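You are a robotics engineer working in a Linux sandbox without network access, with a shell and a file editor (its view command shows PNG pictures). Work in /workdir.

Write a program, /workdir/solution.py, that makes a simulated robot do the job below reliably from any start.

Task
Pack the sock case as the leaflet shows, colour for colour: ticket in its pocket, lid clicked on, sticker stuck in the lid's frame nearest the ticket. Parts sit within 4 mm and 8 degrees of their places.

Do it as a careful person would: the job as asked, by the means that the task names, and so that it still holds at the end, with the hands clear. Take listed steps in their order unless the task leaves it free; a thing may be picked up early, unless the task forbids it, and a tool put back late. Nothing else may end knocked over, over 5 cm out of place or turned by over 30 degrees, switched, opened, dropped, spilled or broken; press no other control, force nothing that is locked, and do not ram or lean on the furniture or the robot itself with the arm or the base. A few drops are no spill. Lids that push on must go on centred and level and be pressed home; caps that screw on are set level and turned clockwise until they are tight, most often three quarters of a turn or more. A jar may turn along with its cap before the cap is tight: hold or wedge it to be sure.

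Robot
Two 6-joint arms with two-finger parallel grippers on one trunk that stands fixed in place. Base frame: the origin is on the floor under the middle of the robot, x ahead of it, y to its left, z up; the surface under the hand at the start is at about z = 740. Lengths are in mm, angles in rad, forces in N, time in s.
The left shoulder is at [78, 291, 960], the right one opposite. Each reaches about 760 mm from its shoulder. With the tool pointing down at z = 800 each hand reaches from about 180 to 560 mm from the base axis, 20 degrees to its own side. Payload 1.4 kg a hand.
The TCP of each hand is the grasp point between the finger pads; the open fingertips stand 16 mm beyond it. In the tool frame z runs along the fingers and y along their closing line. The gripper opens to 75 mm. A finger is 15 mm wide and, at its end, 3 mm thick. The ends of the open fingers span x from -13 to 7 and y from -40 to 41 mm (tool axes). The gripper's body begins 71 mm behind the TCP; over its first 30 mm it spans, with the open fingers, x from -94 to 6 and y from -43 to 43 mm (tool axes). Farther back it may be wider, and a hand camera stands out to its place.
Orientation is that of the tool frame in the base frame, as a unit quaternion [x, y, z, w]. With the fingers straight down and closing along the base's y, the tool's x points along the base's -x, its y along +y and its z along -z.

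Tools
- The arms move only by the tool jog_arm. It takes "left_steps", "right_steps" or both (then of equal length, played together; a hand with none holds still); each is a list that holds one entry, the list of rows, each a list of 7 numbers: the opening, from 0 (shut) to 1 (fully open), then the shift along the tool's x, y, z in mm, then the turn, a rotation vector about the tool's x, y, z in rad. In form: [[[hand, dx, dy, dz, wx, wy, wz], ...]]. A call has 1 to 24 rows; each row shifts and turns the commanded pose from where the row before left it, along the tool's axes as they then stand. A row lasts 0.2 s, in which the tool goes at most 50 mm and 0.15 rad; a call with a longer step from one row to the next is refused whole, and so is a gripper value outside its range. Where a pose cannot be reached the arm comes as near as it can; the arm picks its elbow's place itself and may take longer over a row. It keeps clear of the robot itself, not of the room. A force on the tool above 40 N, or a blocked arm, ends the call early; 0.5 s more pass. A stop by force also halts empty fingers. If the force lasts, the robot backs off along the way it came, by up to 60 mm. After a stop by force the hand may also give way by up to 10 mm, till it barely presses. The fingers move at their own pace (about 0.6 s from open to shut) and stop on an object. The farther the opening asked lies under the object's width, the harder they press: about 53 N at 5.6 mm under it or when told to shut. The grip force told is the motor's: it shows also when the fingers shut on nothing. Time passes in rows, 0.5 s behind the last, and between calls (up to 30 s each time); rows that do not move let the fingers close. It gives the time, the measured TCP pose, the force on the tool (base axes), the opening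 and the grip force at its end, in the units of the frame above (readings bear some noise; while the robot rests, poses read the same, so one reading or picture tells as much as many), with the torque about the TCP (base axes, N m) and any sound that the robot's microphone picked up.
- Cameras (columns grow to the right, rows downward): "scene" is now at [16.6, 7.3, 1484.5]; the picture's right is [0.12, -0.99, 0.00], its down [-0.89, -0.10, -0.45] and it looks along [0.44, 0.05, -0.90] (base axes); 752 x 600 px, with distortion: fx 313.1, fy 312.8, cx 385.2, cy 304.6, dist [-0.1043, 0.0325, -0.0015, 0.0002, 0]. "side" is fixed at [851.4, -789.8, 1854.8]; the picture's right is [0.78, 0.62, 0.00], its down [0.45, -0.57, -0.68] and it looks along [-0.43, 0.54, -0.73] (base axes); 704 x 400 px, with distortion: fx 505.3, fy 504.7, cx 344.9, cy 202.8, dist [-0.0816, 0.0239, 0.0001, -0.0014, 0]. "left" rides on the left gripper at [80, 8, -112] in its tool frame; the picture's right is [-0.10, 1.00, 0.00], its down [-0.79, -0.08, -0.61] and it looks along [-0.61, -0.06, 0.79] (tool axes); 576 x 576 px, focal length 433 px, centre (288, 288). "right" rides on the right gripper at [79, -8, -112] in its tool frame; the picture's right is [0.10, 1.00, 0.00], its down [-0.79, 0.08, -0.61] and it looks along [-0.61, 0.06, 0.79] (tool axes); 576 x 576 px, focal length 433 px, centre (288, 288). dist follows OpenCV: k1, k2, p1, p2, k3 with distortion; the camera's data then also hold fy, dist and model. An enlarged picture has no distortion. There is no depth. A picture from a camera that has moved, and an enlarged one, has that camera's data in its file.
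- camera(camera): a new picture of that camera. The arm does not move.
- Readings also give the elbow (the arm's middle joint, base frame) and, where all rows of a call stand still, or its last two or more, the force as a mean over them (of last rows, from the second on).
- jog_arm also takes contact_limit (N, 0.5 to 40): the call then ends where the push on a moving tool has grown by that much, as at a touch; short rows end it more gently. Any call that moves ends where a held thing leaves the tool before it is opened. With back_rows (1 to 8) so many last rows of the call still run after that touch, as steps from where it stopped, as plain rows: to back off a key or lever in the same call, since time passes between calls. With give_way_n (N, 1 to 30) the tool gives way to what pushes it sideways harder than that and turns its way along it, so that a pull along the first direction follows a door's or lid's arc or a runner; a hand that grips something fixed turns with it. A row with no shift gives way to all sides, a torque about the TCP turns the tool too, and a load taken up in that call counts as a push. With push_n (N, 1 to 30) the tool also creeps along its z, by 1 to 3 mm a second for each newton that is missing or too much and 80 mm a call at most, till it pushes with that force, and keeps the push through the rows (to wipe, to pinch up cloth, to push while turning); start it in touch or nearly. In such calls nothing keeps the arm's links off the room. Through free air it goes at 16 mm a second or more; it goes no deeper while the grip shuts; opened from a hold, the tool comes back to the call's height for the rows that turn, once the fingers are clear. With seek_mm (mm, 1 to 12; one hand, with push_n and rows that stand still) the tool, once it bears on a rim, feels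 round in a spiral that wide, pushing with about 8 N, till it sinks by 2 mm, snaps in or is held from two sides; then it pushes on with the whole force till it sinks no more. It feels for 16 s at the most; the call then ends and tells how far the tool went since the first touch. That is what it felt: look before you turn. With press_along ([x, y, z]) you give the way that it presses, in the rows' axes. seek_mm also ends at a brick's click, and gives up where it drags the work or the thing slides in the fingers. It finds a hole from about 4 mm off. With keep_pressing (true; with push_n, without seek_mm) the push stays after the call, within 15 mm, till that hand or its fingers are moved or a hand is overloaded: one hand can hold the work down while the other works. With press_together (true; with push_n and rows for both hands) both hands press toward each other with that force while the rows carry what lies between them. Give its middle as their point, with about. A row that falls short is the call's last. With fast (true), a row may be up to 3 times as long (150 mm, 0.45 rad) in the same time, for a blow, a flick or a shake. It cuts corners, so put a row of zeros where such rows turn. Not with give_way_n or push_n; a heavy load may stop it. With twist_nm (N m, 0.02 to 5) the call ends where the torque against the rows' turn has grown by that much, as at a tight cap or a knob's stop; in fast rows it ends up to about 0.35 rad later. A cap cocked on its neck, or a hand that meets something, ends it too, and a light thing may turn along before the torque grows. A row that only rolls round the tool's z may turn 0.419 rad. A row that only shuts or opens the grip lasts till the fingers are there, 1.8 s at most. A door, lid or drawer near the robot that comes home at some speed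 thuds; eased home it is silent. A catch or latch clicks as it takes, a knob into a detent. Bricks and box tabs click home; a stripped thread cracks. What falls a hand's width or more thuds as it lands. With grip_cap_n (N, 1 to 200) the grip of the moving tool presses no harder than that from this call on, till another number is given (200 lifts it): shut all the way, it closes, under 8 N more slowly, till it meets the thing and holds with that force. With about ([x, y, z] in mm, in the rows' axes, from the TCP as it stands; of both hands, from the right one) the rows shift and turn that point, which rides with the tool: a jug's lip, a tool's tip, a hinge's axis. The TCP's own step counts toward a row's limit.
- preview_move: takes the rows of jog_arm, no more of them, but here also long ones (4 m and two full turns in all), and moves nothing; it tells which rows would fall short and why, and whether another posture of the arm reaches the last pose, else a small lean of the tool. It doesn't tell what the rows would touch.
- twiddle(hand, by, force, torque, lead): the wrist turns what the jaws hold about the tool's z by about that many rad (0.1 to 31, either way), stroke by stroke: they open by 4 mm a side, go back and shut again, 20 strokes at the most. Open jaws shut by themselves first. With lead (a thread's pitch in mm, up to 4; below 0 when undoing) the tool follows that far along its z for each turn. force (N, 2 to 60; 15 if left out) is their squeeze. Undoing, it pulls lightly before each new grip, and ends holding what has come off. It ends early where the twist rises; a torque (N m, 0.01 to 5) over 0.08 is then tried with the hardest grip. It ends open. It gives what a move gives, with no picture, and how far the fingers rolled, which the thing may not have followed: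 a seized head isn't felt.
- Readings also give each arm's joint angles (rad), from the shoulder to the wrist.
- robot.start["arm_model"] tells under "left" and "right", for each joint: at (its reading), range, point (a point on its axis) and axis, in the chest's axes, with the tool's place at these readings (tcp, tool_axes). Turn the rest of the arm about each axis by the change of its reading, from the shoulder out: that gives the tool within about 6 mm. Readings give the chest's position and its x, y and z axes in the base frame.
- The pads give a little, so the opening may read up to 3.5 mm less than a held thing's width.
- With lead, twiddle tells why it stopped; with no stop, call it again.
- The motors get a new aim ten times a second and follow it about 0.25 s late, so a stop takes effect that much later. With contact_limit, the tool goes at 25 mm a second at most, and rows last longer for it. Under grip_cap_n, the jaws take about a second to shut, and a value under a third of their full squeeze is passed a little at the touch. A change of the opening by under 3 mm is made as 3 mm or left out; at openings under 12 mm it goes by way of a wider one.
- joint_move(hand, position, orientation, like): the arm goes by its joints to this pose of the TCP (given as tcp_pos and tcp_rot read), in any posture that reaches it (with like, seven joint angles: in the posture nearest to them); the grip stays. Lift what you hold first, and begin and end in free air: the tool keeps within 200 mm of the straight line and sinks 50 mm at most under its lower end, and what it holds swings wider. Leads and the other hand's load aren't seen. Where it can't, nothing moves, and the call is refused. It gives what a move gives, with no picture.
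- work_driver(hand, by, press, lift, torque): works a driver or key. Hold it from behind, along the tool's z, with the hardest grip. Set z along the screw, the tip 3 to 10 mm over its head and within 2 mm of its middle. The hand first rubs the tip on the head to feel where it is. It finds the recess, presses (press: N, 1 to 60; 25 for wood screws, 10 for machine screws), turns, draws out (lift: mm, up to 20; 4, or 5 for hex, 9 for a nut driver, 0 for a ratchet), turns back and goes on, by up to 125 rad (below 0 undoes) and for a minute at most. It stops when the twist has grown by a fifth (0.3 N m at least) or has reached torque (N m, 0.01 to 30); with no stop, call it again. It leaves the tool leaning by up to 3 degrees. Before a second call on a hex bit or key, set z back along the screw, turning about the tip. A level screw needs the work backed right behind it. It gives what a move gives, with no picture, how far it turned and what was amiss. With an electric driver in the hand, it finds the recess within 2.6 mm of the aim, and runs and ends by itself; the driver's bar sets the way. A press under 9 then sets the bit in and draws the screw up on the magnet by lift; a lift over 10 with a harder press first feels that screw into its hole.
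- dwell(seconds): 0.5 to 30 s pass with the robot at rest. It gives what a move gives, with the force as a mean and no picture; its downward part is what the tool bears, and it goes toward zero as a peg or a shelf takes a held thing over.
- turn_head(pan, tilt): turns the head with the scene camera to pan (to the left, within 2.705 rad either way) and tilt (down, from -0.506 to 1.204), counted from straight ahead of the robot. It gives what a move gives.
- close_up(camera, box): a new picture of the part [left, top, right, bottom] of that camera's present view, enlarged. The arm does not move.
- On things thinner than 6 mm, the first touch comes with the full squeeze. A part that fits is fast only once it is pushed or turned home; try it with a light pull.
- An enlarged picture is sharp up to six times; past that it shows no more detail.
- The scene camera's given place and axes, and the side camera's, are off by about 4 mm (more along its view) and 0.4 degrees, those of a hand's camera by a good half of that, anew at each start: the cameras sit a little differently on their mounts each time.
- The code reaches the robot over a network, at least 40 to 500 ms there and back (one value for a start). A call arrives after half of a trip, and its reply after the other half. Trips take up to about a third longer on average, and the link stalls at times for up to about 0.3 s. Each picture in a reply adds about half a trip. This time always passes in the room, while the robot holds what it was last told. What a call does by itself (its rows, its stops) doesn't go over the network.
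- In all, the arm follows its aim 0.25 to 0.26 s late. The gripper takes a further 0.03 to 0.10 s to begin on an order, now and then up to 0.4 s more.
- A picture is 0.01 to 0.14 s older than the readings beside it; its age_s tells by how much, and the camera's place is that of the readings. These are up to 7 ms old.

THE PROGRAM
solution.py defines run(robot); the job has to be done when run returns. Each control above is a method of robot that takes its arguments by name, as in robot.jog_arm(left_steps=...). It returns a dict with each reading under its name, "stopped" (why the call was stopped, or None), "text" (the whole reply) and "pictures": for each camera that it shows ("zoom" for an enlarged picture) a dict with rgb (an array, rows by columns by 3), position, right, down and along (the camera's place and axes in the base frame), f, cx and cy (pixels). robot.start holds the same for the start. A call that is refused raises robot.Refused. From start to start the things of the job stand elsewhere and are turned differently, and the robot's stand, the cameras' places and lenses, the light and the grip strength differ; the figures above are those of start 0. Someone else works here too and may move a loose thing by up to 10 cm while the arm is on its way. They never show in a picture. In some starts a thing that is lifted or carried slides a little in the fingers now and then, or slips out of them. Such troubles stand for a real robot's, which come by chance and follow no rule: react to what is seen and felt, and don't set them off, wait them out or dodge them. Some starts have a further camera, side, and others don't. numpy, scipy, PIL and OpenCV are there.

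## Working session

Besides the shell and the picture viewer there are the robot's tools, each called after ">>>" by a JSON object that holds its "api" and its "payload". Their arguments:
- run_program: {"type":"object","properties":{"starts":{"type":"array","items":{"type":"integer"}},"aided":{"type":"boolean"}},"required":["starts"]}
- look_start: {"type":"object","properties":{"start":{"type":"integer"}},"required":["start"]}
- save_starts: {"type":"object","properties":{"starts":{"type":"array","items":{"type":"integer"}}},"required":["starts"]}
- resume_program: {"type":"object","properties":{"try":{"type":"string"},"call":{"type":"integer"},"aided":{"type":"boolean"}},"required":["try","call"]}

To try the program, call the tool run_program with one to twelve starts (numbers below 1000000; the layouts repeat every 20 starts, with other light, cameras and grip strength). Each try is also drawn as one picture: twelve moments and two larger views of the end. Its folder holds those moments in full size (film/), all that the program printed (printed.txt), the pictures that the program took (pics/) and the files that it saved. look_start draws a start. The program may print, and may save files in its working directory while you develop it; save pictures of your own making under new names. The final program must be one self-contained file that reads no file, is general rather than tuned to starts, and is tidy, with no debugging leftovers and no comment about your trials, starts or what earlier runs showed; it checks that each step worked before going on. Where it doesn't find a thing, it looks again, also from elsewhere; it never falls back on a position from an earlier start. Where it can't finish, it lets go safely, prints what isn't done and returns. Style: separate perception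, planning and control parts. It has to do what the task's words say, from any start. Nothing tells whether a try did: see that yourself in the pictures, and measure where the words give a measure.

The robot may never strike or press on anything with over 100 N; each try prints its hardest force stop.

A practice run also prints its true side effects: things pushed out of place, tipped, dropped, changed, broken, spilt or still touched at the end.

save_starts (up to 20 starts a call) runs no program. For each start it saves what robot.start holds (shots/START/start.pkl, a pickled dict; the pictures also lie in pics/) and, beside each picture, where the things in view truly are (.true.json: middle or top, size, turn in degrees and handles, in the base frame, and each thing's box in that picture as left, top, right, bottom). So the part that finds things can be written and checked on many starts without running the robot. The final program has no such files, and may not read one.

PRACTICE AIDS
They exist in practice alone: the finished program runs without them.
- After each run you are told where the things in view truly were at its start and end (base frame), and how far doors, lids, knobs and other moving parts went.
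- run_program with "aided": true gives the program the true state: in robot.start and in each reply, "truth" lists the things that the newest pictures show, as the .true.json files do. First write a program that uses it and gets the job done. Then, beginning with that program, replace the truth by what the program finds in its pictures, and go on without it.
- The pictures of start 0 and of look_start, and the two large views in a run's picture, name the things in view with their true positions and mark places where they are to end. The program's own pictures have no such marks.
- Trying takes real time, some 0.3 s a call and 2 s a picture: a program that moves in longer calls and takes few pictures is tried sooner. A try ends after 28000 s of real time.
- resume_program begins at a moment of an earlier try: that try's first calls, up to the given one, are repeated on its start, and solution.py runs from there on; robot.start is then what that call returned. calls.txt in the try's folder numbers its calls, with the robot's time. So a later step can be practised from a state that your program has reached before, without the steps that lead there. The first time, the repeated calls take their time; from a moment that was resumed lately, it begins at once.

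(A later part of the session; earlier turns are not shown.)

```bash
cd /workdir; cat src/g_planning.py src/h_control.py
```

```text
# =============================================================================================
# Planning
# =============================================================================================


GRIPPER_BODY = np.vstack([
    lattice((-94, -69, -44, -19, 6), (-43, -21, 0, 21, 43), (-71, -101)),
    lattice((-76, -44, -12), (-32, 0, 32), (-130, -165, -200)),
    lattice((30, 60), (-25, 0, 25), (-112,)),
    [(x, y, z) for x, z in ((97, -99), (111, -117), (77, -143)) for y in (-30, 0, 30)]])
FINGERTIP = np.array([-1.5, 0.0, 13.0])
CARD_GAP, RIM_GAP, HANDLE_GAP, STICKER_GAP, ROLL_GAPS = 16.0, 20.0, 34.0, 50.0, (68.0, 58.0)
DIVIDER_WIDTHS, PAPER_WIDTHS, HANDLE_WIDTHS, ROLL_WIDTHS = (0.45, 4), (-1, 4), (9, 20), (34, 53)
ROLL_GRIP = 12.0
NEAREST_CARD = 196.0  # nearer than this, the robot's body is in the hand's way
SLIDE = 38.0  # as far as a thing can be slid and still count as in its place


def finger_points(gap):
    upper = np.array([(7.3, 26, -52), (8, 36, -70), (-30, 18, -70), (-50, 0, -45)]) + Y * gap / 2
    return np.vstack([finger_corners(gap, 1), finger_corners(gap, -1), upper, upper * [1, -1, 1]])


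class Obstacle:
    """A box on a pose, which a radius widens and rounds in plan; fingers may enter a hollow one."""

    def __init__(self, T, half, height, radius=0.0, hollow=False):
        self.T, self.half, self.height = T, np.array(half, float), height
        self.radius, self.hollow = radius, hollow

    def distance(self, points):
        local = apply(inverse(self.T), points)
        dx, dy = np.abs(local[..., 0]) - self.half[0], np.abs(local[..., 1]) - self.half[1]
        plan = (np.hypot(np.maximum(dx, 0), np.maximum(dy, 0)) + np.minimum(np.maximum(dx, dy), 0)
                - self.radius)
        up = np.abs(local[..., 2] - self.height / 2) - self.height / 2
        return np.hypot(np.maximum(plan, 0), np.maximum(up, 0)) + np.minimum(np.maximum(plan, up), 0)


ROBOT_BODY = [Obstacle(shift(0, 0, 600), (164, 400), 262), Obstacle(shift(0, 0, 850), (60, 50), 700)] + [
    Obstacle(shift(60, y, 850), (0, 0), 160, 64) for y in (-300, 300)]
MAT_TOP = Obstacle(shift(0, 0, 0), (2000, 2000), MAT)


def clearance(poses, points, obstacles, enough=25.0):
    """For each hand pose, the least distance of these tool points from the obstacles."""
    least = np.full(len(poses), enough)
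    placed = points @ np.swapaxes(poses[:, :3, :3], 1, 2) + poses[:, None, :3, 3]
    middle, size = placed.mean(1), np.linalg.norm(points - points.mean(0), axis=1).max()
    for obstacle in obstacles:
        near = obstacle.distance(middle) < size + enough
        least[near] = np.minimum(least[near], obstacle.distance(placed[near]).min(1, initial=enough))
    return least


def merit(arm, poses, gap, obstacles, lifts=(0,)):
    """How well an arm takes each hand pose and those straight over it: 1 is easy, 0 is just so."""
    lifted = np.array([raised(poses, lift) for lift in lifts])
    flat, fingers = lifted.reshape(-1, 4, 4), finger_points(gap)
    merits = arm.rough_room(flat) / 0.25 - 1
    near = np.flatnonzero(merits > -1.4)
    q = arm.calibration.joints(flat[near])
    merits[near] = np.min([
        (arm.kinematics.room(q) - 0.04) / 0.25, (arm.kinematics.spare_reach(q) - 1) / 24,
        (clearance(arm.kinematics.forward(q), np.vstack([GRIPPER_BODY, fingers]), ROBOT_BODY) - 1) / 12,
        (clearance(flat[near], GRIPPER_BODY, obstacles + [MAT_TOP]) - 3) / 15,
        clearance(flat[near], fingers, [o for o in obstacles if not o.hollow]) / 9], 0)
    merits = np.minimum(merits, 1)
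    for failed in arm.failures:
        alike = (flat[:, :3, :3] * failed[:3, :3]).sum((1, 2)) > 1 + 2 * np.cos(20 * DEG)
        merits[alike & (np.linalg.norm((flat - failed)[:, :2, 3], axis=1) < 30) & (merits > 0)] *= 0.3
    return merits.reshape(lifted.shape[:-2]).min(0)


def raised(T, height):
    return shift(z=height) @ T


class Move:
    """A way to take a thing from one place to another: the hand's poses at both ends."""

    def __init__(self, score, merit, arm, pick, place):
        self.score, self.merit, self.arm, self.pick, self.place = score, merit, arm, pick, place


def plan_move(arms, picks, places, costs, gaps, lifts, obstacles):
    """The best move, where picks[g] and places[g] hold the hand's possible poses with grasp g."""
    moves, start = [], picks[0][0][:3, 3]
    for rank, arm in enumerate(sorted(arms, key=lambda arm: np.linalg.norm(arm.kinematics.base - start))):
        ends = []
        for poses, gap, lift in zip((picks, places), gaps, lifts):
            merits = merit(arm, np.asarray(poses), gap, obstacles, (0, lift))
            twist = np.abs(arm.kinematics.solve(np.asarray(poses))[..., 4:]).sum(-1)
            scores = np.where(merits > 0, merits - 0.12 * twist, merits - 9)
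            ends.append((scores.max(1), scores.argmax(1), merits))
        (first, i, pick_merits), (second, j, place_merits) = ends
        scores = np.minimum(first, second) + 0.2 * (first + second) - costs - 0.7 * rank
        g = int(scores.argmax())
        moves.append(Move(scores[g], min(pick_merits[g, i[g]], place_merits[g, j[g]]), arm,
                          picks[g][i[g]], places[g][j[g]]))
    return max(moves, key=lambda move: move.score)


def plan_view(arm, target, yaw, distance, obstacles, lowest=880.0):
    """A hand pose, near the given yaw and distance, whose camera looks at the target."""
    sight = np.array([-0.5, 0.0, 0.866])
    poses, costs = [], []
    for swing, pitch, farther in itertools.product((0, -15, 15, -30, 30, -50, 50), range(-20, 41, 5),
                                                   (0, -30, 40, 80, 130)):
        T = tool(yaw + swing * DEG, pitch * DEG)
        T[:3, 3] = target - T[:3, :3] @ (sight * (distance + farther) + arm.mount[:3, 3])
        poses.append(T)
        costs.append(abs(swing) / 60 + abs(pitch - 10) / 100 + abs(farther) / 200)
    poses = np.array(poses)
    merits = merit(arm, poses, arm.gap, obstacles)
    scores = np.where((merits > 0) & (poses[:, 2, 3] >= lowest), merits - costs, -np.inf)
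    return poses[scores.argmax()] if np.isfinite(scores.max()) else None


def top_grasp(top, yaw, pitch, depth):
    """The hand over a point of a thing's top, its fingers' lowest corner that far under it."""
    T = tool(yaw, pitch) @ pose(p=-FINGERTIP)
    return pose(p=top - Z * (depth + apply(T, finger_corners(0, 1)[1:4])[:, 2].min())) @ T


def plan_ridge(arms, holds, depth, source, targets, gap, lifts, obstacles):
    """A move of a thing held across a ridge along its y; holds are (point of the top, end, cost).

    The hand's camera looks along the ridge toward that end.
    """
    picks, places, costs = [], [], []
    for (top, end, cost), pitch in itertools.product(holds, range(-25, 51, 5)):
        grasp = top_grasp(np.array(top, float), -end * np.pi / 2, pitch * DEG, depth)
        picks.append([source @ grasp])
        places.append([target @ grasp for target in targets])
        costs.append(cost + abs(pitch - 8) / 100)
    return plan_move(arms, picks, places, np.array(costs), (gap, gap), lifts, obstacles)


def either_way(T):
    return [T, T @ turn(Z * np.pi)]


def plan_card(arms, card, source, targets, obstacles):
    """A card is held near the end that the camera looks at."""
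    holds = [((0, end * (card.length / 2 - inset), card.height), end, abs(inset - card.insets[0]) / 100)
             for end in (1, -1) for inset in card.insets]
    return plan_ridge(arms, holds, card.depth, source, targets, CARD_GAP, (50, 60), obstacles)


def lid_seat(case, lid):
    """The lid's place on the case, the way round that it lies."""
    return case @ level(0, 0, LID_SEAT, np.pi * (case[:3, 0] @ lid[:3, 0] < 0))


def plan_lid(arms, source, target, obstacles):
    holds = [((0, along, LID_TOP + HANDLE_HEIGHT), end, abs(along) / 60)
             for end in (1, -1) for along in (0, -15, 15)]
    return plan_ridge(arms, holds, 15, source, [target], HANDLE_GAP, (40, 45), obstacles)


def plan_case_slide(arms, case, goal, obstacles):
    """The case is slid by the rim of a side wall."""
    quarter = turn(Z * np.pi / 2)
    holds = [((side * (CASE_INNER[1] + CASE_OUTER[1]) / 2, along, CASE_RIM), end, abs(along) / 100)
             for side in (1, -1) for end in (1, -1) for along in (0, 30, 55)]
    return plan_ridge(arms, holds, 8, case @ quarter, [goal @ quarter], RIM_GAP, (30, 30), obstacles)


def plan_rack_slide(arms, rack, card, goal, obstacles):
    """The rack is slid by the middle of a divider that stands in it."""
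    holds = [((0, 0, card.height), end, 0) for end in (1, -1)]
    return plan_ridge(arms, holds, 22, rack @ card.in_rack, [goal @ card.in_rack], CARD_GAP, (40, 40), obstacles)


def plan_room(arms, case, lid, rack, block, obstacles):
    """Short slides, as (thing, start, goal), that bring the case's far side and the ticket within reach."""
    slides = []
    if plan_lid(arms, lid, lid_seat(case, lid), obstacles).merit < 0.3:
        free = POCKET_FRONT - apply(inverse(case), block[:3, 3])[0] - BLOCK_HALF[0]
        nearer = np.clip(free - 10, 0, 28)
        slides.append(("case", case, case @ level(-nearer, -np.sqrt(SLIDE ** 2 - nearer ** 2), 0, -7 * DEG)))
    elif (rack @ TICKET.in_rack)[0, 3] < NEAREST_CARD:
        free = apply(inverse(rack), lid[:3, 3])[0] - LID_HALF[0] - RACK_HALF[0]
        if free < SLIDE + 6:
            slides.append(("lid", lid, shift(SLIDE + 9 - free) @ lid))
        slides.append(("rack", rack, shift(SLIDE) @ rack))
    return slides


def scooping(sticker, tilt, y, z, gap):
    """The hand, tilted from level, with its lower fingertip at y and z of the sticker's frame."""
    sideways = pose(np.array([-X, -Z, -Y]).T)
    return sticker @ shift(0, y, z) @ turn(X * tilt) @ sideways @ shift(0, -gap / 2, -16)


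def hand_obstacles(T):
    """The body and the shut fingers of a hand at this pose."""
    return [Obstacle(T @ shift(8, 0, -200), (103, 45), 140), Obstacle(T @ shift(-20, 0, -70), (30, 18), 86)]


def plan_press(arms, first, last, obstacles):
    """The shut fingertips go to two points and those between them, turned alike."""
    ways = list(itertools.product(range(0, 360, 15), range(0, 46, 5)))
    picks, places = ([[top_grasp(point, yaw * DEG, pitch * DEG, 0)] for yaw, pitch in ways]
                     for point in (first, last))
    return plan_move(arms, picks, places, np.array(ways)[:, 1] / 100, (0, 0), (40, 40), obstacles)


def plan_roll(arms, source, targets, obstacles):
    """A standing roll is held round its top, at one pitch from start to end."""
    pitches = np.arange(-30, 56, 5)
    grasps = np.array([[top_grasp(Z * ROLL_HALF, yaw * DEG, pitch * DEG, 20) for yaw in range(0, 360, 15)]
                       for pitch in pitches])
    places = np.concatenate([pose(p=target) @ grasps for target in targets], 1)
    return plan_move(arms, pose(p=source) @ grasps, places, np.abs(pitches - 5) / 100,
                     ROLL_GAPS, (60, 75), obstacles)


def plan_righting(arm, source, spots, obstacles):
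    """Stands a lying roll on one of the spots; if the wrist can't, lays it there so that it then can.

    Returns the move and the roll's pose at its end. Fingers that come askew turn the roll square.
    """
    ways = np.array(list(itertools.product((0, 180), np.r_[-55:50:5, 50:54], (8, -8, -19))))
    grasps = np.array([[turn(-Y * np.pi / 2) @ top_grasp(X * along + Z * ROLL_RADIUS, (yaw + askew) * DEG, pitch * DEG, 33)
                        for askew in (0, -15, 15)] for yaw, pitch, along in ways])
    places = list(itertools.product(spots, np.arange(0, 360, 15) * DEG))
    standing = np.array([level(*spot, MAT + ROLL_HALF, yaw) for spot, yaw in places])
    laid = np.array([lying((*spot, MAT + ROLL_RADIUS), yaw) for spot, yaw in places])

    def merits(poses):
        twist = np.abs(arm.kinematics.solve(poses)[..., 4:]).sum(-1)
        return merit(arm, poses, arm.FULL_GAP, obstacles, (0, 48)) - 0.02 * twist

    picks, stands = merits(source @ grasps), merits(standing @ grasps[:, :1])
    askew = (picks - (0, 0.4, 0.4)).argmax(1)
    picks = np.take_along_axis(picks, askew[:, None], 1)
    targets, ends = standing, stands
    if np.minimum(picks, stands).max() < 0.3:
        lays = merits(laid @ grasps[:, :1])
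        rightable = np.minimum(lays, stands.max(1, keepdims=True))[ways[:, 2] > 0].max(0)
        targets, ends = laid, np.minimum(lays, rightable)
    scores = np.minimum(picks, ends) + 0.1 * (picks + ends) - (0.3 * (askew > 0) - ways[:, 2] / 100)[:, None]
    g, t = np.unravel_index(scores.argmax(), scores.shape)
    return Move(scores[g, t], min(picks[g, 0], ends[g, t]), arm, source @ grasps[g, askew[g]],
                targets[t] @ grasps[g, 0]), targets[t]


def roll_obstacle(T, hollow=False):
    return Obstacle(pose(p=T[:3, 3] - Z * ROLL_HALF), (0, 0), 2 * ROLL_HALF, ROLL_RADIUS, hollow)
# =============================================================================================
# Control
# =============================================================================================


class Trouble(Exception):
    """A step didn't go as it should."""


def reading(reply, side):
    return pose(Rotation.from_quat(reply[side + "_tcp_rot"]).as_matrix(), reply[side + "_tcp_pos"])


class Trail:
    """How far each joint stays behind its command: a bias that goes with posture, and friction."""

    FRICTION = np.array([5.5, 22.0, 14.0, 13.0, 12.0, 12.0]) * 1e-3

    def __init__(self):
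        self.x = np.c_[np.zeros(6), self.FRICTION]
        self.cov = np.tile(np.diag([0.008, 0.002]) ** 2, (6, 1, 1))

    def expected(self, way):
        return self.x[:, 0] + way * self.x[:, 1]

    def learn(self, way, trail, sliding, travelled):
        """One step of a Kalman filter, for the joints that were sliding their way."""
        self.cov[:, 0, 0] += 0.002 ** 2 + 0.012 ** 2 * travelled
        H = np.c_[np.ones(6), way]
        PH = np.einsum("nij,nj->ni", self.cov, H)
        gain = PH * (sliding / ((H * PH).sum(1) + 0.002 ** 2))[:, None]
        self.x += gain * (trail - self.expected(way))[:, None]
        self.cov -= gain[:, :, None] * PH[:, None]
        self.x = np.clip(self.x, [-0.045, 0.003], np.c_[np.full(6, 0.045), 1.6 * self.FRICTION])


class Arm:
    """One arm, moved in true poses; its joints' friction and play are met by commanding past each aim.

    motors holds the joints' readings, q the angles of the links, which lag them by the play.
    """

    STIFFNESS = np.array([55.0, 55.0, 55.0, 11.0, 11.0, 10.0]) * 1e3
    PLAY = np.array([2.9, 1.3, 0.5, 0.8, 2.7, 1.0]) * 1e-3
    FULL_GAP = 75.0

    def __init__(self, robot, side):
        self.robot, self.side = robot, side
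        self.kinematics = Kinematics(robot.start["arm_model"][side])
        self.calibration = Calibration(self.kinematics)
        self.command = reading(robot.start, side)
        self.given_mount = inverse(self.command) @ View(robot.start["pictures"][side]).T
        self.mount = self.given_mount
        self.opening, self.white = 1.0, None
        self.trail, self.failures, self.clicks = Trail(), [], 0
        self.way, self.q = np.zeros(6), self.kinematics.solve(self.command)
        self.note(robot.start)

    def turn_to(self, T):
        self.motors = self.kinematics.solve(T)
        self.q = np.clip(self.q, self.motors - self.PLAY, self.motors + self.PLAY)

    def note(self, reply):
        self.turn_to(reading(reply, self.side))
        self.elbow = reply[self.side + "_joint angles"][3]
        self.gap = reply[self.side + "_finger_gap"]
        self.force = np.array(reply[self.side + "_ft_force"])
        self.text = reply.get("text", "")
        sounds = self.text.partition("heard:")[2].split("\n")[0]
        self.clicks += "snap" in sounds or "click" in sounds
        self.time = reply["time_s"]  #D
        Arm.truth = reply.get("truth")  #D

    def holds(self):
        return self.opening == 0

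    @property
    def pose(self):
        return self.calibration.hand(self.q)

    def rough_room(self, poses):
        return self.kinematics.room(self.kinematics.solve(poses) - self.calibration.offsets)

    def room(self, poses):
        """How far the joints stay from their limits at these poses."""
        return np.minimum(self.rough_room(poses), self.kinematics.room(self.calibration.joints(poses)))

    def look(self):
        """A picture from the hand's camera, posed where that truly is, the gripper masked."""
        view = View(self.robot.camera(camera=self.side)["pictures"][self.side], self.white)
        self.turn_to(view.reported @ inverse(self.given_mount))
        view.T = (self.pose @ self.mount @ inverse(self.given_mount)
                  @ inverse(self.kinematics.forward(self.motors)) @ view.reported)
        cover_gripper(view, self.pose, self.gap)
        return view

    def doubt(self, point):
        """Square root of the covariance of the error with which a thing at this point is seen."""
        return 1.3 * carry(point - self.pose[:3, 3]) @ self.calibration.doubt(self.q)

    def jog(self, rows, **options):
        reply = self.robot.jog_arm(**{self.side + "_steps": [rows]}, **options)
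        self.note(reply)
        for line in self.text.split("\n"):  #D
            if not line.startswith(("left_", "right_", "left joints", "right joints", "time_s", "chest", "head", "stops so far")): print("   !", line[:300])  #D
        return reply

    def send(self, aims, gap=None, **options):
        """Commands these joint angles in turn, as rows; the fingers go evenly to the gap."""
        limits, rows = self.kinematics.limits, []
        first, last = self.opening, self.opening if gap is None else gap / self.FULL_GAP
        for k, q in enumerate(aims):
            self.opening = first + (last - first) * min((k + 1) / max(len(aims) - 2, 1), 1)
            aim = self.kinematics.forward(np.clip(q, limits[:, 0] + 0.02, limits[:, 1] - 0.02))
            twist = difference(self.command, aim)
            count = int(max(np.linalg.norm(twist[:3]) / 48, np.linalg.norm(twist[3:]) / 0.145)) + 1
            for _ in range(count):
                axes = self.command[:3, :3].T / count
                rows.append([self.opening, *(axes @ twist[:3]).tolist(), *(axes @ twist[3:]).tolist()])
                self.command = displaced(self.command, twist / count)
        for first in range(0, len(rows), 24):
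            stopped = self.jog(rows[first:first + 24], **options)["stopped"]
            if stopped:
                self.rest()
                raise Trouble(f"the {self.side} arm was stopped: {stopped}")
            if "out of reach" in self.text:
                self.fall_short(aims[-1], first + 24 < len(rows))

    def fall_short(self, aim, midway):
        """The robot has kept the hand from its command; a few millimetres don't matter."""
        self.command = self.kinematics.forward(self.motors + self.trail.expected(self.way))
        if midway or np.linalg.norm((self.kinematics.forward(aim) - self.command)[:3, 3]) > 9:
            self.failures.append(self.calibration.hand(aim))
            raise Trouble(f"the {self.side} arm can't reach there")

    def press(self, limit, point=(0, 0, 0)):
        """Presses straight down, harder and harder, till something clicks or the force is reached."""
        start, clicks = self.motors, self.clicks
        slack = start + self.trail.expected(0)
        bend = -self.kinematics.jacobian(start, point)[2] / self.STIFFNESS
        for force in np.arange(6.0, 2 * limit, 3.0):
            self.send([slack + bend * (force - 1.5), slack + bend * force])
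            print("   press", force, self.force, xyt(inverse(self.calibration.hand(start)) @ self.pose))  #D
            if self.clicks > clicks or np.linalg.norm(self.force) > limit:
                break
        self.way = np.zeros(6)
        self.send([slack + bend * force * share for share in (0.7, 0.4, 0.2, 0, 0)])

    def drag(self, T, lift, within=2.0):
        """Slides a light load to under a pose, a little lifted so that the hand doesn't lean on it.

        The pull is level, and grows while the load stays behind.
        """
        start = raised(self.pose, lift)
        twist, pull = difference(start, T) * (1, 1, 0, 0, 0, 1), np.zeros(6)
        count = int(np.linalg.norm(twist[:2]) / 4) + 1
        self.move(start, step=2, free=False)
        for k in range(1, count + 10):
            aim = displaced(start, twist * min(k / count, 1))
            self.move(aim, free=False, bend=pull @ self.kinematics.jacobian(self.q) / self.STIFFNESS)
            lag = difference(self.pose, aim)
            print("   drag", np.round(lag * (1, 1, 1, 57, 57, 57), 1), np.round(pull, 1), self.force)  #D
            if k >= count and np.linalg.norm(lag * (1, 1, 0, 0, 0, 80)) < within:
                break
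            pull += np.clip(lag, -7, 7) * (0.15, 0.15, 0, 0, 0, 4000)
        self.relax()
        self.move(raised(self.pose, start[2, 3] - lift - self.pose[2, 3]), step=2, free=False)

    def relax(self):
        """Stays where it is and stops pressing on what it touches."""
        self.way = np.zeros(6)
        self.send([self.motors + self.trail.expected(0)] * 2)

    def restate(self, q):
        """In free air, commands these joint angles outright, whatever the command had come to."""
        self.command = self.kinematics.forward(q)
        self.note(self.robot.joint_move(
            hand=self.side, position=self.command[:3, 3].tolist(), like=self.kinematics.readings(q),
            orientation=Rotation.from_matrix(self.command[:3, :3]).as_quat().tolist()))

    def inward(self, T):
        return unit((self.kinematics.base - T[:3, 3]) * (1, 1, 0))

    def come_free(self):
        """Takes the hand a little up and toward the middle of its reach."""
        T = self.kinematics.forward(self.motors)
        self.rest()
        way = self.inward(T) * np.sign(np.pi / 2 - self.motors[2])
        self.restate(self.kinematics.solve(pose(p=25 * way + 20 * Z) @ T))

    def rest(self):
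        """Takes the pose that the arm has come to as its command."""
        self.command, self.way = self.kinematics.forward(self.motors), np.zeros(6)

    def follow(self, path, free=True, bend=0.0, **options):
        """Follows joint angles, bend beyond them; in free air it learns how far the joints trail."""
        if min(self.kinematics.room(np.array(path))) < min(0.0, self.kinematics.room(self.q)) - 0.06:
            self.failures.append(self.calibration.hand(path[-1]))
            raise Trouble(f"the {self.side} arm can't reach there")
        last, run, aims = self.q.copy(), np.zeros(6), []
        for q in path:
            step = np.where(np.abs(q - last) > 0.0015, q - last, 0)
            run = np.where(step * self.way < 0, 0, run) + np.abs(step)
            self.way = np.where(step != 0, np.sign(step), self.way)
            last += step
            aims.append(q + bend + self.way * self.PLAY + self.trail.expected(self.way))
        travelled = np.abs(path[-1] - self.q).max()
        self.send(aims + aims[-1:] * 3, **options)
        self.q = np.where(run > 0.015, self.motors - self.way * self.PLAY, self.q)
        if free:
            trail = self.kinematics.solve(self.command) - self.motors
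            if np.abs(trail).max() > 0.09 or self.elbow < self.kinematics.BEND:
                print("   ASTRAY", np.round(trail * 1e3), xyt(self.command), self.text.replace("\n", " | "))  #D
                self.failures.append(self.calibration.hand(path[-1]))
                self.come_free()
                raise Trouble(f"the {self.side} arm didn't get where it was sent")
            self.trail.learn(self.way, trail, run > 0.015, travelled)

    def line(self, start, end, step):
        twist = difference(start, end)
        count = int(max(np.linalg.norm(twist[:3]) / step, np.linalg.norm(twist[3:]) * 250 / step)) + 1
        return [self.calibration.joints(displaced(start, twist * (k + 1) / count)) for k in range(count)]

    def move(self, *poses, step=20.0, **options):
        """Moves the hand in straight lines through these poses."""
        path = []
        for start, end in zip((self.pose,) + poses, poses):
            path += path[-1:] + self.line(start, end, step)
        self.follow(path, **options)

    def travel(self, T, height):
        """Takes the hand up to a height, round to over the pose and down to it."""
        (over_start, start), (over_end, end) = (self.aloft(P, max(height, P[2, 3])) for P in (self.pose, T))
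        qa, qb = self.calibration.joints(start), self.calibration.joints(end)
        count = int(max(np.linalg.norm(difference(start, end)[:3]) / 30, np.abs(qb - qa).max() / 0.11)) + 1
        path = self.line(self.pose, over_start, 20.0) + self.line(over_start, start, 15.0)
        for share in np.r_[1:count, count - np.array([0.55, 0.3, 0.17, 0.08, 0])] / count:
            q = qa + (qb - qa) * share
            P = self.calibration.hand(q)
            floor = start[2, 3] + (end[2, 3] - start[2, 3]) * share
            path.append(q if P[2, 3] >= floor else self.calibration.joints(self.highest(P, floor)))
        self.follow(path + self.line(end, over_end, 12.0) + self.line(over_end, T, 20.0))

    def carry(self, T, height):
        """Like travel, but in straight lines, so that what the hand holds stays level."""
        (over_start, start), (over_end, end) = (self.aloft(P, max(height, P[2, 3])) for P in (self.pose, T))
        self.move(over_start, start, end, over_end, T, step=14)

    def aloft(self, T, height):
        """The way from T to a height: straight up, and on toward the shoulder where the reach ends."""
        over = self.highest(T, height)
        poses = np.array([pose(p=self.inward(T) * nearer + Z * (height - T[2, 3])) @ T
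                          for nearer in range(0, 121, 8)])
        fits = np.flatnonzero(self.room(poses) > 0.06)
        return over, poses[fits[0]] if len(fits) else over

    def highest(self, T, height):
        """The pose straight over T that comes nearest to the height."""
        poses = np.array([raised(T, up) for up in np.linspace(0, height - T[2, 3], 20)])
        fits = self.room(poses) > min(0.06, self.room(T) - 0.001)
        return poses[np.flatnonzero(np.cumprod(fits))[-1]]

    def farthest(self, T, beyond):
        """The pose that lies as far out as the arm reaches, but at most that far beyond T."""
        poses = np.array([pose(p=self.inward(T) * nearer) @ T for nearer in range(-beyond, 12)])
        fits = self.kinematics.spare_reach(self.calibration.joints(poses)) > 1
        return poses[fits.argmax()] if fits.any() else T

    def settle(self, T, within, point=(0, 0, 0), axes=np.eye(4), tries=10):
        """Creeps to a pose till a point of the hand is within (mm, degrees; along axes) of its aim."""
        weight = np.kron(np.eye(2), axes[:3, :3].T) / (np.array(within) * np.repeat((1, DEG), 3))[:, None]
        at = pose(p=point)
        trace = []  #D
        for attempt in range(tries + 1):
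            error = weight @ difference(self.pose @ at, T @ at)
            trace.append((np.round(error * within, 1), np.round(1e3 * (self.kinematics.solve(self.command) - self.motors)), self.force))  #D
            if np.abs(error).max() < 1 or attempt == tries:
                if attempt >= 6: [print("        ", *t) for t in trace]  #D
                print("     settle", attempt, np.round(error * within, 1))  #D
                return np.abs(error).max() < 1
            J = weight @ self.kinematics.jacobian(self.q, point)
            active = np.ones(6, bool)
            for _ in range(2):
                A = J * active
                step = np.linalg.solve(A.T @ A + np.eye(6) / 0.012 ** 2, A.T @ error)
                active &= (step * self.way > 0) | (np.abs(step) > 0.0012)
            self.way = np.where(active, np.sign(step), self.way)
            before = self.motors
            step = active * (self.q + 0.85 * step + self.way * self.PLAY - before)
            resting = np.clip(self.kinematics.solve(self.command) - before,
                              self.trail.expected(-0.8), self.trail.expected(0.8))
            aim = before + step + np.where(active, self.trail.expected(self.way), resting)
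            self.send([aim] * 3)
            stuck = self.way * (self.motors - before) < 0.3 * np.abs(step) - 0.0005
            self.trail.learn(self.way, aim - self.motors + 0.002 * stuck * self.way, active, 0)

    def grip(self, gap, force=200.0):
        self.opening = min(gap / self.FULL_GAP, 1.0)
        self.jog([[self.opening, 0, 0, 0, 0, 0, 0]] * 3, grip_cap_n=force)


class SceneCamera:
    """Close-ups from the head's camera, posed where that truly is."""

    def __init__(self, robot):
        self.robot = robot
        self.whole = View(robot.start["pictures"]["scene"])
        self.correction, self.white = np.eye(4), None

    def look(self, T, half, height=60.0):
        """A close-up of the box that stands on the pose."""
        corners = apply(inverse(self.correction) @ T,
                        lattice((-half[0], 0, half[0]), (-half[1], 0, half[1]), (0, height)))
        uv = np.clip(self.whole.project(corners), 0, self.whole.size)
        box = np.r_[uv.min(0), uv.max(0)].tolist()
        view = View(self.robot.close_up(camera="scene", box=box)["pictures"]["zoom"], self.white)
        view.T = self.correction @ view.reported
        return view
```

```bash
cd /workdir; cat src/j_bench.py src/k_job.py
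```

```text
# =============================================================================================
# The job
# =============================================================================================

TRAVEL_HEIGHT = 900.0


def dump(name, view, *pairs):  #D
    im = view.rgb.copy()  #D
    for shape, T in pairs:  #D
        P, uv, n = project_edges(view, shape.seen_from(view, T), T); ok = view.shows(uv)  #D
        off = edge_offsets(view.feature(shape.feature), uv, n, 3, shape.contrast)  #D
        for u, o, s in zip(uv, off, ok):  #D
            if np.abs(u).max() < 3000: cv2.circle(im, (int((u[0]-.5)*16), int((u[1]-.5)*16)), 12, (0,0,255) if not s else (0,255,0) if abs(o) < 1 else (255,0,0), -1, cv2.LINE_AA, 4)  #D
    dump.n = getattr(dump, "n", 0) + 1  #D
    cv2.imwrite("d%03d_%s.png" % (dump.n, name), im[..., ::-1])  #D
    import pickle; maps, view._maps = view._maps, {}  #D
    pickle.dump((view.__dict__, [T for _, T in pairs]), open("d%03d_%s.pkl" % (dump.n, name), "wb")); view._maps = maps  #D
def xyt(T): return np.round(np.r_[T[:3, 3], rotvec(T[:3, :3]) / DEG], 1)  #D
def tr(label, load, case):  #D
    things = Arm.truth["things"] if isinstance(Arm.truth, dict) else Arm.truth  #D
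    mine = inverse(case @ load.place) @ load.pose; R = load.place[:3, :3]; out = ""  #D
    if things:  #D
        divs = [t for t in things if "divider" in t["name"] and t["centre"][1] > case[1, 3] - 100]  #D
        if len(divs) == 5: tr.case = np.r_[np.mean([t["centre"][:2] for t in divs], 0), MAT]  #D
        t = min(things, key=lambda t: np.linalg.norm(np.array(t["centre"]) - load.pose[:3, 3]))  #D
        if hasattr(tr, "case"): out = (np.array(t["centre"]) - tr.case - load.place[:3, 3] - R @ mine[:3, 3], t["tilt"])  #D
    print("   TR", label, np.round(R @ mine[:3, 3], 1), np.round(R @ rotvec(mine[:3, :3]) / DEG, 1), "truth-belief", out)  #D
def tc(label, T, arm=None, case=None):  #D
    if arm is not None and Arm.truth is not None: arm.robot.camera(camera="scene") if 0 else arm.jog([[arm.opening, 0, 0, 0, 0, 0, 0]])  #D
    things = Arm.truth["things"] if isinstance(Arm.truth, dict) else Arm.truth  #D
    things = [t for t in things or [] if "roll" not in t["name"]]  #D
    if not things: return  #D
    c = apply(T, (0, 0, 21)); t = min(things, key=lambda t: np.linalg.norm(np.array(t["centre"]) - c))  #D
    if "ticket" in t["name"]: c = apply(T, (0, 0, 33))  #D
    print("   TC", label, "belief", np.round(c, 1), "truth-belief", np.round(np.array(t["centre"]) - c, 1), "tilt", round(np.arccos(min(T[2, 2], 1)) / DEG, 1), t.get("tilt"), "yaw", round(heading(T) / DEG, 1), t.get("turn", t.get("yaw")), "" if case is None else xyt(case))  #D
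np.set_printoptions(suppress=True, precision=2, linewidth=170)  #D


class Bench:
    """The robot, what it knows of the things before it, and the looks that keep that true."""

    def __init__(self, robot):
        self.robot = robot
        self.left, self.right = self.arms = [Arm(robot, side) for side in ("left", "right")]
        self.scene = SceneCamera(robot)
        self.case = self.leaflet = self.rack = self.lid = self.block = self.shown = None
        self.racked = LONG_DIVIDERS + SHORT_DIVIDERS
        self.loose, self.packed, self.vacated = [], [], []
        self.mat = None
        self.ticket_in = False
        self.strictness = 1.0

    def park(self, arm):
        side = np.sign(arm.kinematics.base[1])
        place = shift(270, side * 490, 980) @ tool(side * 45 * DEG)
        if np.abs(difference(arm.pose, place)[:3]).max() > 40:
            arm.travel(place, TRAVEL_HEIGHT + 40 * arm.holds())
            arm.restate(arm.kinematics.solve(arm.command))

    def stand_back(self):
        for arm in self.arms:
            try:
                self.park(arm)
            except Trouble:
                arm.come_free()
                self.park(arm)

    def open_hands(self):
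        for arm in self.arms:
            if arm.holds():
                arm.grip(arm.gap + 14)

    def obstacles(self, handled=None):
        """What the hands keep clear of; the fingers may go to the handled roll."""
        things = [Obstacle(self.case, CASE_FLANGE, CASE_RIM, hollow=True),
                  Obstacle(self.leaflet, (100, 280), 350)]
        things += [roll_obstacle(self.case @ cell) for cell in self.packed]
        things += [roll_obstacle(roll.T, roll is handled) for roll in self.loose]
        if self.rack is not None:
            things.append(Obstacle(self.rack, (RACK_HALF[0], 114), 46, hollow=True))
        if self.lid is not None:
            things += [Obstacle(self.lid, LID_HALF, LID_TOP, hollow=True),
                       Obstacle(self.lid, HANDLE_HALF, LID_TOP + HANDLE_HEIGHT, hollow=True)]
        if self.block is not None:
            things.append(Obstacle(self.block @ shift(-4, 14), (34, 59), BLOCK_TOP, hollow=True))
        if self.ticket_in:
            things.append(Obstacle(self.case @ POCKET, (1, TICKET.length / 2), TICKET.height))
        return things

    def hand_views(self, target, distance=330.0):
        """Each hand that is free and can look at a place, with its picture of it."""
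        for arm in self.arms:
            toward = np.arctan2(*(target - arm.kinematics.base)[1::-1])
            T = plan_view(arm, target, toward, distance, [] if self.case is None else self.obstacles())
            if T is not None and not arm.holds():
                arm.travel(T, TRAVEL_HEIGHT)
                view = arm.look()
                self.park(arm)
                yield arm, view

    def find(self, what, shape, last, region, half, shares, mark=None, doubt=spread(4, 4, yaw=3)):
        """Finds a thing where it was last seen, else by its mark round the region, also by hand.

        shares are the parts of its edges that make a find sure, and that are enough at a pinch.
        """
        def inspect(view, T):
            fit = locate(view, shape, T, doubt, draws=2500, keep=6)
            print("  find", what, xyt(fit.T), round(fit.share, 2))  #D
            dump(what, view, (shape, fit.T))  #D
            return fit, view

        def finds():
            if last is not None:
                yield inspect(self.scene.look(last, np.add(half, 25)), last)
            wide, root = self.scene.look(region, np.add(half, (200, 260))), spread(75, 90, yaw=11)
            for _, view in itertools.chain([(None, wide)], self.hand_views(region[:3, 3])):
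                for x in search(view, mark or shape, region, root, draws=40000, first=9, keep=3):
                    T = displaced(region, root @ x)
                    yield inspect(self.scene.look(T, np.add(half, 25)), T)
                    if view is not wide:
                        yield inspect(view, T)
                if best[0].share >= shares[1]:
                    return

        best, region = None, region if last is None else last
        for find in finds():
            if best is None or find[0].share > best[0].share:
                best = find
            if best[0].share >= shares[0]:
                break
        if best[0].share < shares[1]:
            raise Trouble(f"the {what} isn't found")
        self.shown = best[1]
        return best[0].T

    def find_case(self):
        """Finds the case; the first time, it also tells the scene camera's error."""
        first = self.case is None
        doubt = spread(4, 4, 6, 0.5, 0.5, 3) if first else spread(4, 4, yaw=3)
        seen = self.find("case", CASE, self.case, level(480, 0, MAT), (112, 125), (0.72, 0.45), doubt=doubt)
        if first:
            seen, self.scene.correction = corrected_eye(self.shown, seen)
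            self.shown.T = self.scene.correction @ self.shown.T
            self.leaflet = seen @ shift(130, -200, TABLE - MAT) @ turn(Y * 25 * DEG) @ shift(100)
            self.mat, self.scene.white = seen, case_white(self.shown, seen)
        self.case = seen

    def find_rack(self):
        self.rack = self.find("rack", rack_shape(self.racked), self.rack, self.case @ shift(-150, -280),
                              (80, 115), (0.66, 0.4), doubt=spread(14, 6, yaw=3))

    def find_lid(self):
        self.lid = self.find("lid", LID, self.lid, self.case @ shift(0, -280), LID_HALF, (0.85, 0.6), HANDLE)

    def find_block(self):
        self.block = self.find("sticker's block", BLOCK, self.block, self.case @ shift(-150), (45, 75),
                               (0.68, 0.35))

    def roll_views(self):
        """Pictures of where the rolls wait, from the head and then from the hands."""
        yield self.scene.look(self.mat @ shift(-50, 230), (280, 330))
        for _, view in self.hand_views(apply(self.mat, (-20, 260, 40)), 400.0):
            yield view

    def find_rolls(self, wanted=None):
        """Finds the rolls that stand outside the cells; for a wanted colour it looks farther."""
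        self.loose = []
        tops = self.mat @ shift(-50, 200, ROLL_HALF + GROOVE_TOP)
        for view in self.roll_views():
            spirals = [(*spiral, sense) for sense in (1, -1)
                       for spiral in find_spirals(view, tops, (330, 420), sense)]
            for strength, top, sense in sorted(spirals, key=lambda spiral: -spiral[0]):
                known = [roll.T for roll in self.loose] + [self.case @ cell for cell in self.packed]
                roll = Roll(roll_colour(view, top), top @ shift(z=-GROOVE_TOP), sense)
                if all(np.linalg.norm((T - top)[:2, 3]) > 30 for T in known) and stands(view, roll, strength):
                    self.loose.append(roll)
            print("  rolls", [(r.colour[:3], *np.round(r.T[:2, 3]).astype(int).tolist()) + ("down",) * (r.sense < 0) for r in self.loose])  #D
            if wanted is None or self.standing(wanted):
                return

    def standing(self, colour):
        return [roll for roll in self.loose if roll.colour == colour]

    def ground(self, point):
        """The height of what a loose roll rests on: the dividers, the mat or the table beyond it."""
        if (np.abs(apply(inverse(self.case), point)[:2]) < CASE_INNER).all():
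            return MAT + CASE_FLOOR + LONG_DIVIDERS[0].height
        return MAT if apply(inverse(self.mat), point)[0] < MAT_EDGE else TABLE

    def find_lying_roll(self, colour, laid=None):
        """The pose of a roll that lies on its side; laid is how it was last put down."""
        for view in self.roll_views():
            for roll in self.loose:
                view.cover(roll_outline(roll.T), 2)
            found = find_lying(view, self.mat @ shift(-50, 200, 20), (330, 420), colour, self.ground)
            fit, T = max(found, key=lambda roll: roll[0], default=(0, None))
            print("  lying", fit, T is not None and xyt(T)[:3])  #D
            if fit > 0.72 * self.strictness ** 0.5:
                near = self.scene.look(pose(p=T[:3, 3] - 30 * Z), (70, 70))
                T = refine_lying(near, T, 4)[1]
                print("  top", top_evidence(near, T), top_evidence(view, T)); dump("lying", near)  #D
                evidence = top_evidence(near, T) + top_evidence(view, T)
                if laid is not None:
                    evidence += 0.2 * laid[:3, 2] @ T[:3, 2]
                return T if evidence > 0 else T @ turn(X * np.pi)
        raise Trouble(f"no {colour} roll is found")

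    def free_spots(self):
        """The clearest places on that part of the mat where rolls stand or have stood."""
        stood = np.array(self.vacated + [roll.T[:2, 3] for roll in self.loose])
        ground = cv2.convexHull(stood.astype(np.float32))
        spots = lattice(*(np.arange(low, high, 8.0) for low, high in zip(stood.min(0), stood.max(0))), (MAT + 20,))
        spots = spots[[cv2.pointPolygonTest(ground, tuple(spot[:2]), False) >= 0 for spot in spots]]
        clear = np.min([thing.distance(spots) for thing in self.obstacles()], 0)
        order = np.argsort(np.linalg.norm(spots[:, :2] - stood.mean(0), axis=1) / 10 - np.minimum(clear, 90))
        return distinct(spots[order][clear[order] > 40, :2], np.eye(2), 45, 8)

    def sight(self, arm, view, shape, T, root, what, least, **options):
        """Finds a thing in a hand's picture, near where it is expected; root is that pose's doubt."""
        fit = locate(view, shape, T, combined(arm.doubt(T[:3, 3]), root), **options)
        print("   sight", what, round(fit.share, 2), fit.count, xyt(inverse(T) @ fit.T))  #D
        dump(what, view, (shape, fit.T))  #D
        if fit.share < least * self.strictness:
            raise Trouble(f"the {arm.side} hand's camera doesn't show the {what} where it should be")
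        return fit

    def sight_case(self, arm, view, covered=(), least=0.5, doubt=1.0):
        """The case's pose as a hand's camera shows it, but for the bodies that cover it."""
        for points in list(covered) + [roll_outline(self.case @ cell) for cell in self.packed] + [
                roll_outline(roll.T) for roll in self.loose]:
            view.cover(points)
        root = doubt * spread(1, 1, yaw=0.5)
        return self.sight(arm, view, CASE, self.case, root, "case", least, draws=2500).T

    def sight_rack(self, arm, view):
        """The rack's pose as a hand's camera shows it; its long edges would hide a shift along them."""
        shape = rack_shape(self.racked)
        fit = self.sight(arm, view, shape, self.rack, spread(2, 2, yaw=1), "rack", 0.35)
        other = locate(view, shape, fit.T, spread(1, 40, 1, yaw=2, axes=fit.T))
        if other.score > fit.score + 20 and np.linalg.norm((other.T - fit.T)[:3, 3]) > 10:
            raise Trouble("the rack has been moved")
        return fit.T

    def sight_roll(self, arm, view, roll):
        """A standing roll's pose as a hand's camera shows it: by its spiral, and then by its outline."""
        top, root = roll.T @ shift(z=GROOVE_TOP), spread(2, 2, 1, yaw=4)
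        tops = find_spirals(view, top, (10, 10), roll.sense, 0.45)
        if not tops:
            return self.sight(arm, view, roll_shape(view, roll.T, roll.sense), roll.T, root,
                              f"{roll.colour} roll", 0.45).T
        T, root = sighted(view, roll.T, combined(arm.doubt(top[:3, 3]), root), top[:3, 3], tops[0][1][:3, 3])
        fit = locate(view, roll_shape(view, T, roll.sense), T, root, draws=1500, first=8)
        print("   sight", roll.colour, "roll", round(fit.share, 2), round(tops[0][0], 2), (T - roll.T)[:3, 3], (fit.T - roll.T)[:3, 3])  #D
        dump(roll.colour + " roll", view, (roll_shape(view, T, roll.sense), fit.T))  #D
        return fit.T if fit.share > 0.4 else T

    def sight_lid(self, arm, least=0.55):
        return self.sight(arm, arm.look(), LID, self.lid, spread(2, 2, 1, yaw=0.5), "lid", least).T

    def calibrate(self, arm):
        """Learns the arm's errors from views of the case, and its camera's from its fingers."""
        centre = apply(self.case, (0, 0, 30))
        toward = np.arctan2(*(centre - arm.kinematics.base)[1::-1])
        square = heading(self.case)
        across = square - np.sign(arm.kinematics.base[1]) * np.pi / 2
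        sights = []
        for yaw, distance in ((toward, 330), (square, 280), (across, 300), (toward, 240)):
            T = plan_view(arm, centre, yaw, distance, self.obstacles())
            if T is None:
                continue
            arm.travel(T, TRAVEL_HEIGHT)
            view = arm.look()
            fit = locate(view, CASE, self.case, arm.doubt(self.case[:3, 3]),
                         draws=4000 if sights else 20000, first=14 if sights else 25, keep=6)
            print("  cal", xyt(T)[:3], round(fit.share, 2), fit.count, np.round(difference(self.case, fit.T) * [1, 1, 1, 57, 57, 57], 1))  #D
            dump("cal", view, (CASE, fit.T))  #D
            if fit.share < 0.5:
                continue
            eye, arm.white = self.case @ inverse(fit.T) @ view.T, case_white(view, fit.T)
            B = carry(arm.pose[:3, 3] - fit.T[:3, 3])
            sights.append((arm.q, eye, 4 * B @ fit.cov @ B.T, view))
            arm.calibration.learn(arm.q, eye @ inverse(arm.mount), sights[-1][2])
        if len(sights) < 2:
            raise Trouble(f"the {arm.side} hand's camera doesn't show the case")
        for *_, view in sights:
            view.T, view.mask = arm.given_mount, np.zeros_like(view.mask)
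        fingers = refine([sight[3] for sight in sights], finger_shape(arm.gap), np.eye(4),
                         spread(3, 3, 3), reaches=(16, 12, 8, 5, 3, 2, 2))
        print("  fingers", xyt(fingers.T)[:3], round(fingers.share, 2))  #D
        arm.mount = inverse(fingers.T) @ arm.given_mount
        arm.calibration = Calibration(arm.kinematics)
        for q, eye, cov, _ in sights:
            arm.calibration.learn(q, eye @ inverse(arm.mount), cov)
        print("  offsets", arm.calibration.offsets / DEG)  #D




class Load:
    """A thing in a hand: its pose there, its place in the case's frame, and where it was taken."""

    def __init__(self, arm, held, place, widths):
        self.arm, self.held, self.place, self.thinnest = arm, held, place, widths[0]
        self.as_taken, self.source = held, arm.pose
        self.unseen = 0

    @property
    def pose(self):
        return self.arm.pose @ self.held

    def kept(self):
        """Paper is too thin to be felt; it counts as lost when it has twice not been seen."""
        return self.arm.holds() and self.arm.gap >= self.thinnest and (self.thinnest > 0 or self.unseen < 2)

    def hand(self, T):
        """The hand's pose that brings the thing to T."""
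        return T @ inverse(self.held)

    def check(self, view, shape, what, slip, least=0.5):
        """Measures anew where the thing lies in the hand; slip is its doubt in the hand's axes.

        It may have slid farther between the pads, but only a slide across the line of sight shows.
        """
        if not self.kept():
            raise Trouble(f"the {what} has slipped out of the {self.arm.side} hand")
        hand = self.arm.pose
        T = hand @ self.as_taken
        across = np.cross(hand[:3, 1], T[:3, 3] - view.eye)
        root = spread(*slip, axes=hand)
        wide = combined(root, spread(pitch=3 * slip[4], axes=hand), np.c_[np.r_[7 * unit(across), 0, 0, 0]])
        fit, slid = (locate(view, shape, T, carry((T - hand)[:3, 3]) @ doubt, draws=2500, first=10)
                     for doubt in (root, wide))
        print("   held", round(fit.share, 2), round(fit.score), xyt(inverse(T) @ fit.T), "|", round(slid.share, 2), round(slid.score), xyt(inverse(T) @ slid.T))  #D
        if slid.score > fit.score + 7:
            fit = slid
        dump("held", view, (shape, fit.T))  #D
        if fit.share < least:
            self.unseen += 1
            raise Trouble(f"the {what} isn't seen in the {self.arm.side} hand")
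        self.held = inverse(hand) @ fit.T

    def check_pivot(self, view, shape):
        """Measures by how much a card has turned in its own plane, about the pads."""
        T, pads = self.pose, apply(self.arm.pose, 8 * Z)
        root = carry(T[:3, 3] - pads) @ spread(0.2, 0.2, 0.2, 3, 0.1, 0.1, T)
        fit = locate(view, shape, T, root, draws=500, first=8)
        turned = inverse(T) @ fit.T
        print("   pivot", round(fit.share, 2), fit.count, xyt(turned)[3])  #D
        if fit.share > 0.6 and abs(rotvec(turned[:3, :3])[0]) > 0.8 * DEG:
            self.held, self.as_taken = self.held @ turned, self.as_taken @ turned

    def put_back(self):
        self.arm.travel(raised(self.source, 45), TRAVEL_HEIGHT + 30)
        self.arm.move(raised(self.source, 2), step=5, free=False)
        self.arm.grip(self.arm.gap + 14)
        self.arm.move(raised(self.source, 45), step=10, free=False)


def feasible(move, what):
    print("  plan", what, move.arm.side, round(move.merit, 2), "pitch", round(np.arccos(np.clip(-move.pick[2, 2], -1, 1)) / DEG))  #D
    if move.merit <= -0.1:
        raise Trouble(f"no hand can move the {what}")
    return move


def close_on(arm, T, axes, widths, what, force=200.0, within=(0.8, 2, 1.5, 1.5, 0.7, 0.6)):
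    """Lowers the open hand to a grasp and shuts it; returns where it stood just before."""
    opened = arm.opening * arm.FULL_GAP
    arm.move(raised(T, 22), step=10)
    arm.settle(raised(T, 22), 2 * np.array(within), axes=axes, tries=4)
    arm.move(T, step=8)
    if (arm.pose - T)[2, 3] < 7:
        arm.settle(T, within, axes=axes, tries=7)
    if np.linalg.norm(difference(arm.pose, T)[:3]) > 5:
        arm.failures.append(T)
        raise Trouble(f"the fingers don't get round the {what}")
    before = arm.pose
    arm.grip(0, force)
    print("   gap", arm.gap, xyt(inverse(T) @ arm.pose))  #D
    if not widths[0] < arm.gap < widths[1]:
        arm.grip(opened)
        raise Trouble(f"the fingers missed the {what}")
    return before


def pinched(hand, T, grasp):
    """The pose in the hand of a thing at T, which the shutting fingers centre and square up."""
    off = difference(grasp, inverse(T) @ hand)
    return inverse(displaced(grasp, off * (0, 1, 1, 1, 0, 0)))


class Preparation:
    """Finds the things, learns the arms' errors, and slides within reach what lies beyond it."""

    name = "the things found and within reach"

    def __init__(self, bench):
        self.bench, self.calibrated = bench, []
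        self.slides = None

    def take(self):
        bench = self.bench
        bench.find_case()
        bench.find_rack()
        bench.find_lid()
        bench.find_block()
        bench.find_rolls()
        for arm in bench.arms:
            if arm not in self.calibrated:
                bench.calibrate(arm)
                self.calibrated.append(arm)
                bench.park(arm)
        if self.slides is None:
            self.slides = plan_room(bench.arms, bench.case, bench.lid, bench.rack, bench.block,
                                    bench.obstacles())
        while self.slides:
            what, start, goal = self.slides[0]
            now = {"case": self.slide_case, "lid": self.slide_lid, "rack": self.slide_rack}[what](goal)
            if abs((goal - now)[:2, 3] @ unit((goal - start)[:2, 3])) > 8 and bench.strictness == 1:
                raise Trouble(f"the {what} hasn't slid as far as it should")
            self.slides.pop(0)

    def slide(self, move, sight, T, gap, widths, lift, what):
        """Slides a thing at T over the mat."""
        arm = feasible(move, what).arm
        arm.grip(gap)
        arm.travel(raised(move.pick, 45), TRAVEL_HEIGHT)
        seen = sight(arm) @ inverse(T)
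        close_on(arm, seen @ move.pick, np.eye(4), widths, what, within=(1.5, 1.5, 1.5, 2, 2, 2))
        try:
            arm.drag(seen @ move.place, lift)
            print("   slid", xyt(inverse(seen @ move.place) @ arm.pose))  #D
        finally:
            arm.grip(gap)
        arm.move(raised(arm.pose, 30), step=10, free=False)
        self.bench.park(arm)

    def slide_case(self, goal):
        bench = self.bench
        self.slide(plan_case_slide(bench.arms, bench.case, goal, bench.obstacles()),
                   lambda arm: bench.sight_case(arm, arm.look()), bench.case, RIM_GAP, (0.5, 6), 1.5, "case")
        bench.case = goal
        bench.find_case()
        return bench.case

    def slide_lid(self, goal):
        bench = self.bench
        self.slide(plan_lid(bench.arms, bench.lid, goal, bench.obstacles()),
                   bench.sight_lid, bench.lid, HANDLE_GAP, HANDLE_WIDTHS, 3.0, "lid")
        bench.lid = goal
        bench.find_lid()
        return bench.lid

    def slide_rack(self, goal):
        """Only across its slots does the rack go with a divider."""
        bench = self.bench
        goal = bench.rack @ shift((inverse(bench.rack) @ goal)[0, 3])
        self.slide(plan_rack_slide(bench.arms, bench.rack, bench.racked[1], goal, bench.obstacles()),
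                   lambda arm: bench.sight_rack(arm, arm.look()), bench.rack, CARD_GAP, DIVIDER_WIDTHS, 4.5, "rack")
        bench.rack = goal
        bench.find_rack()
        return bench.rack

    def done(self):
        return self.slides == []
```

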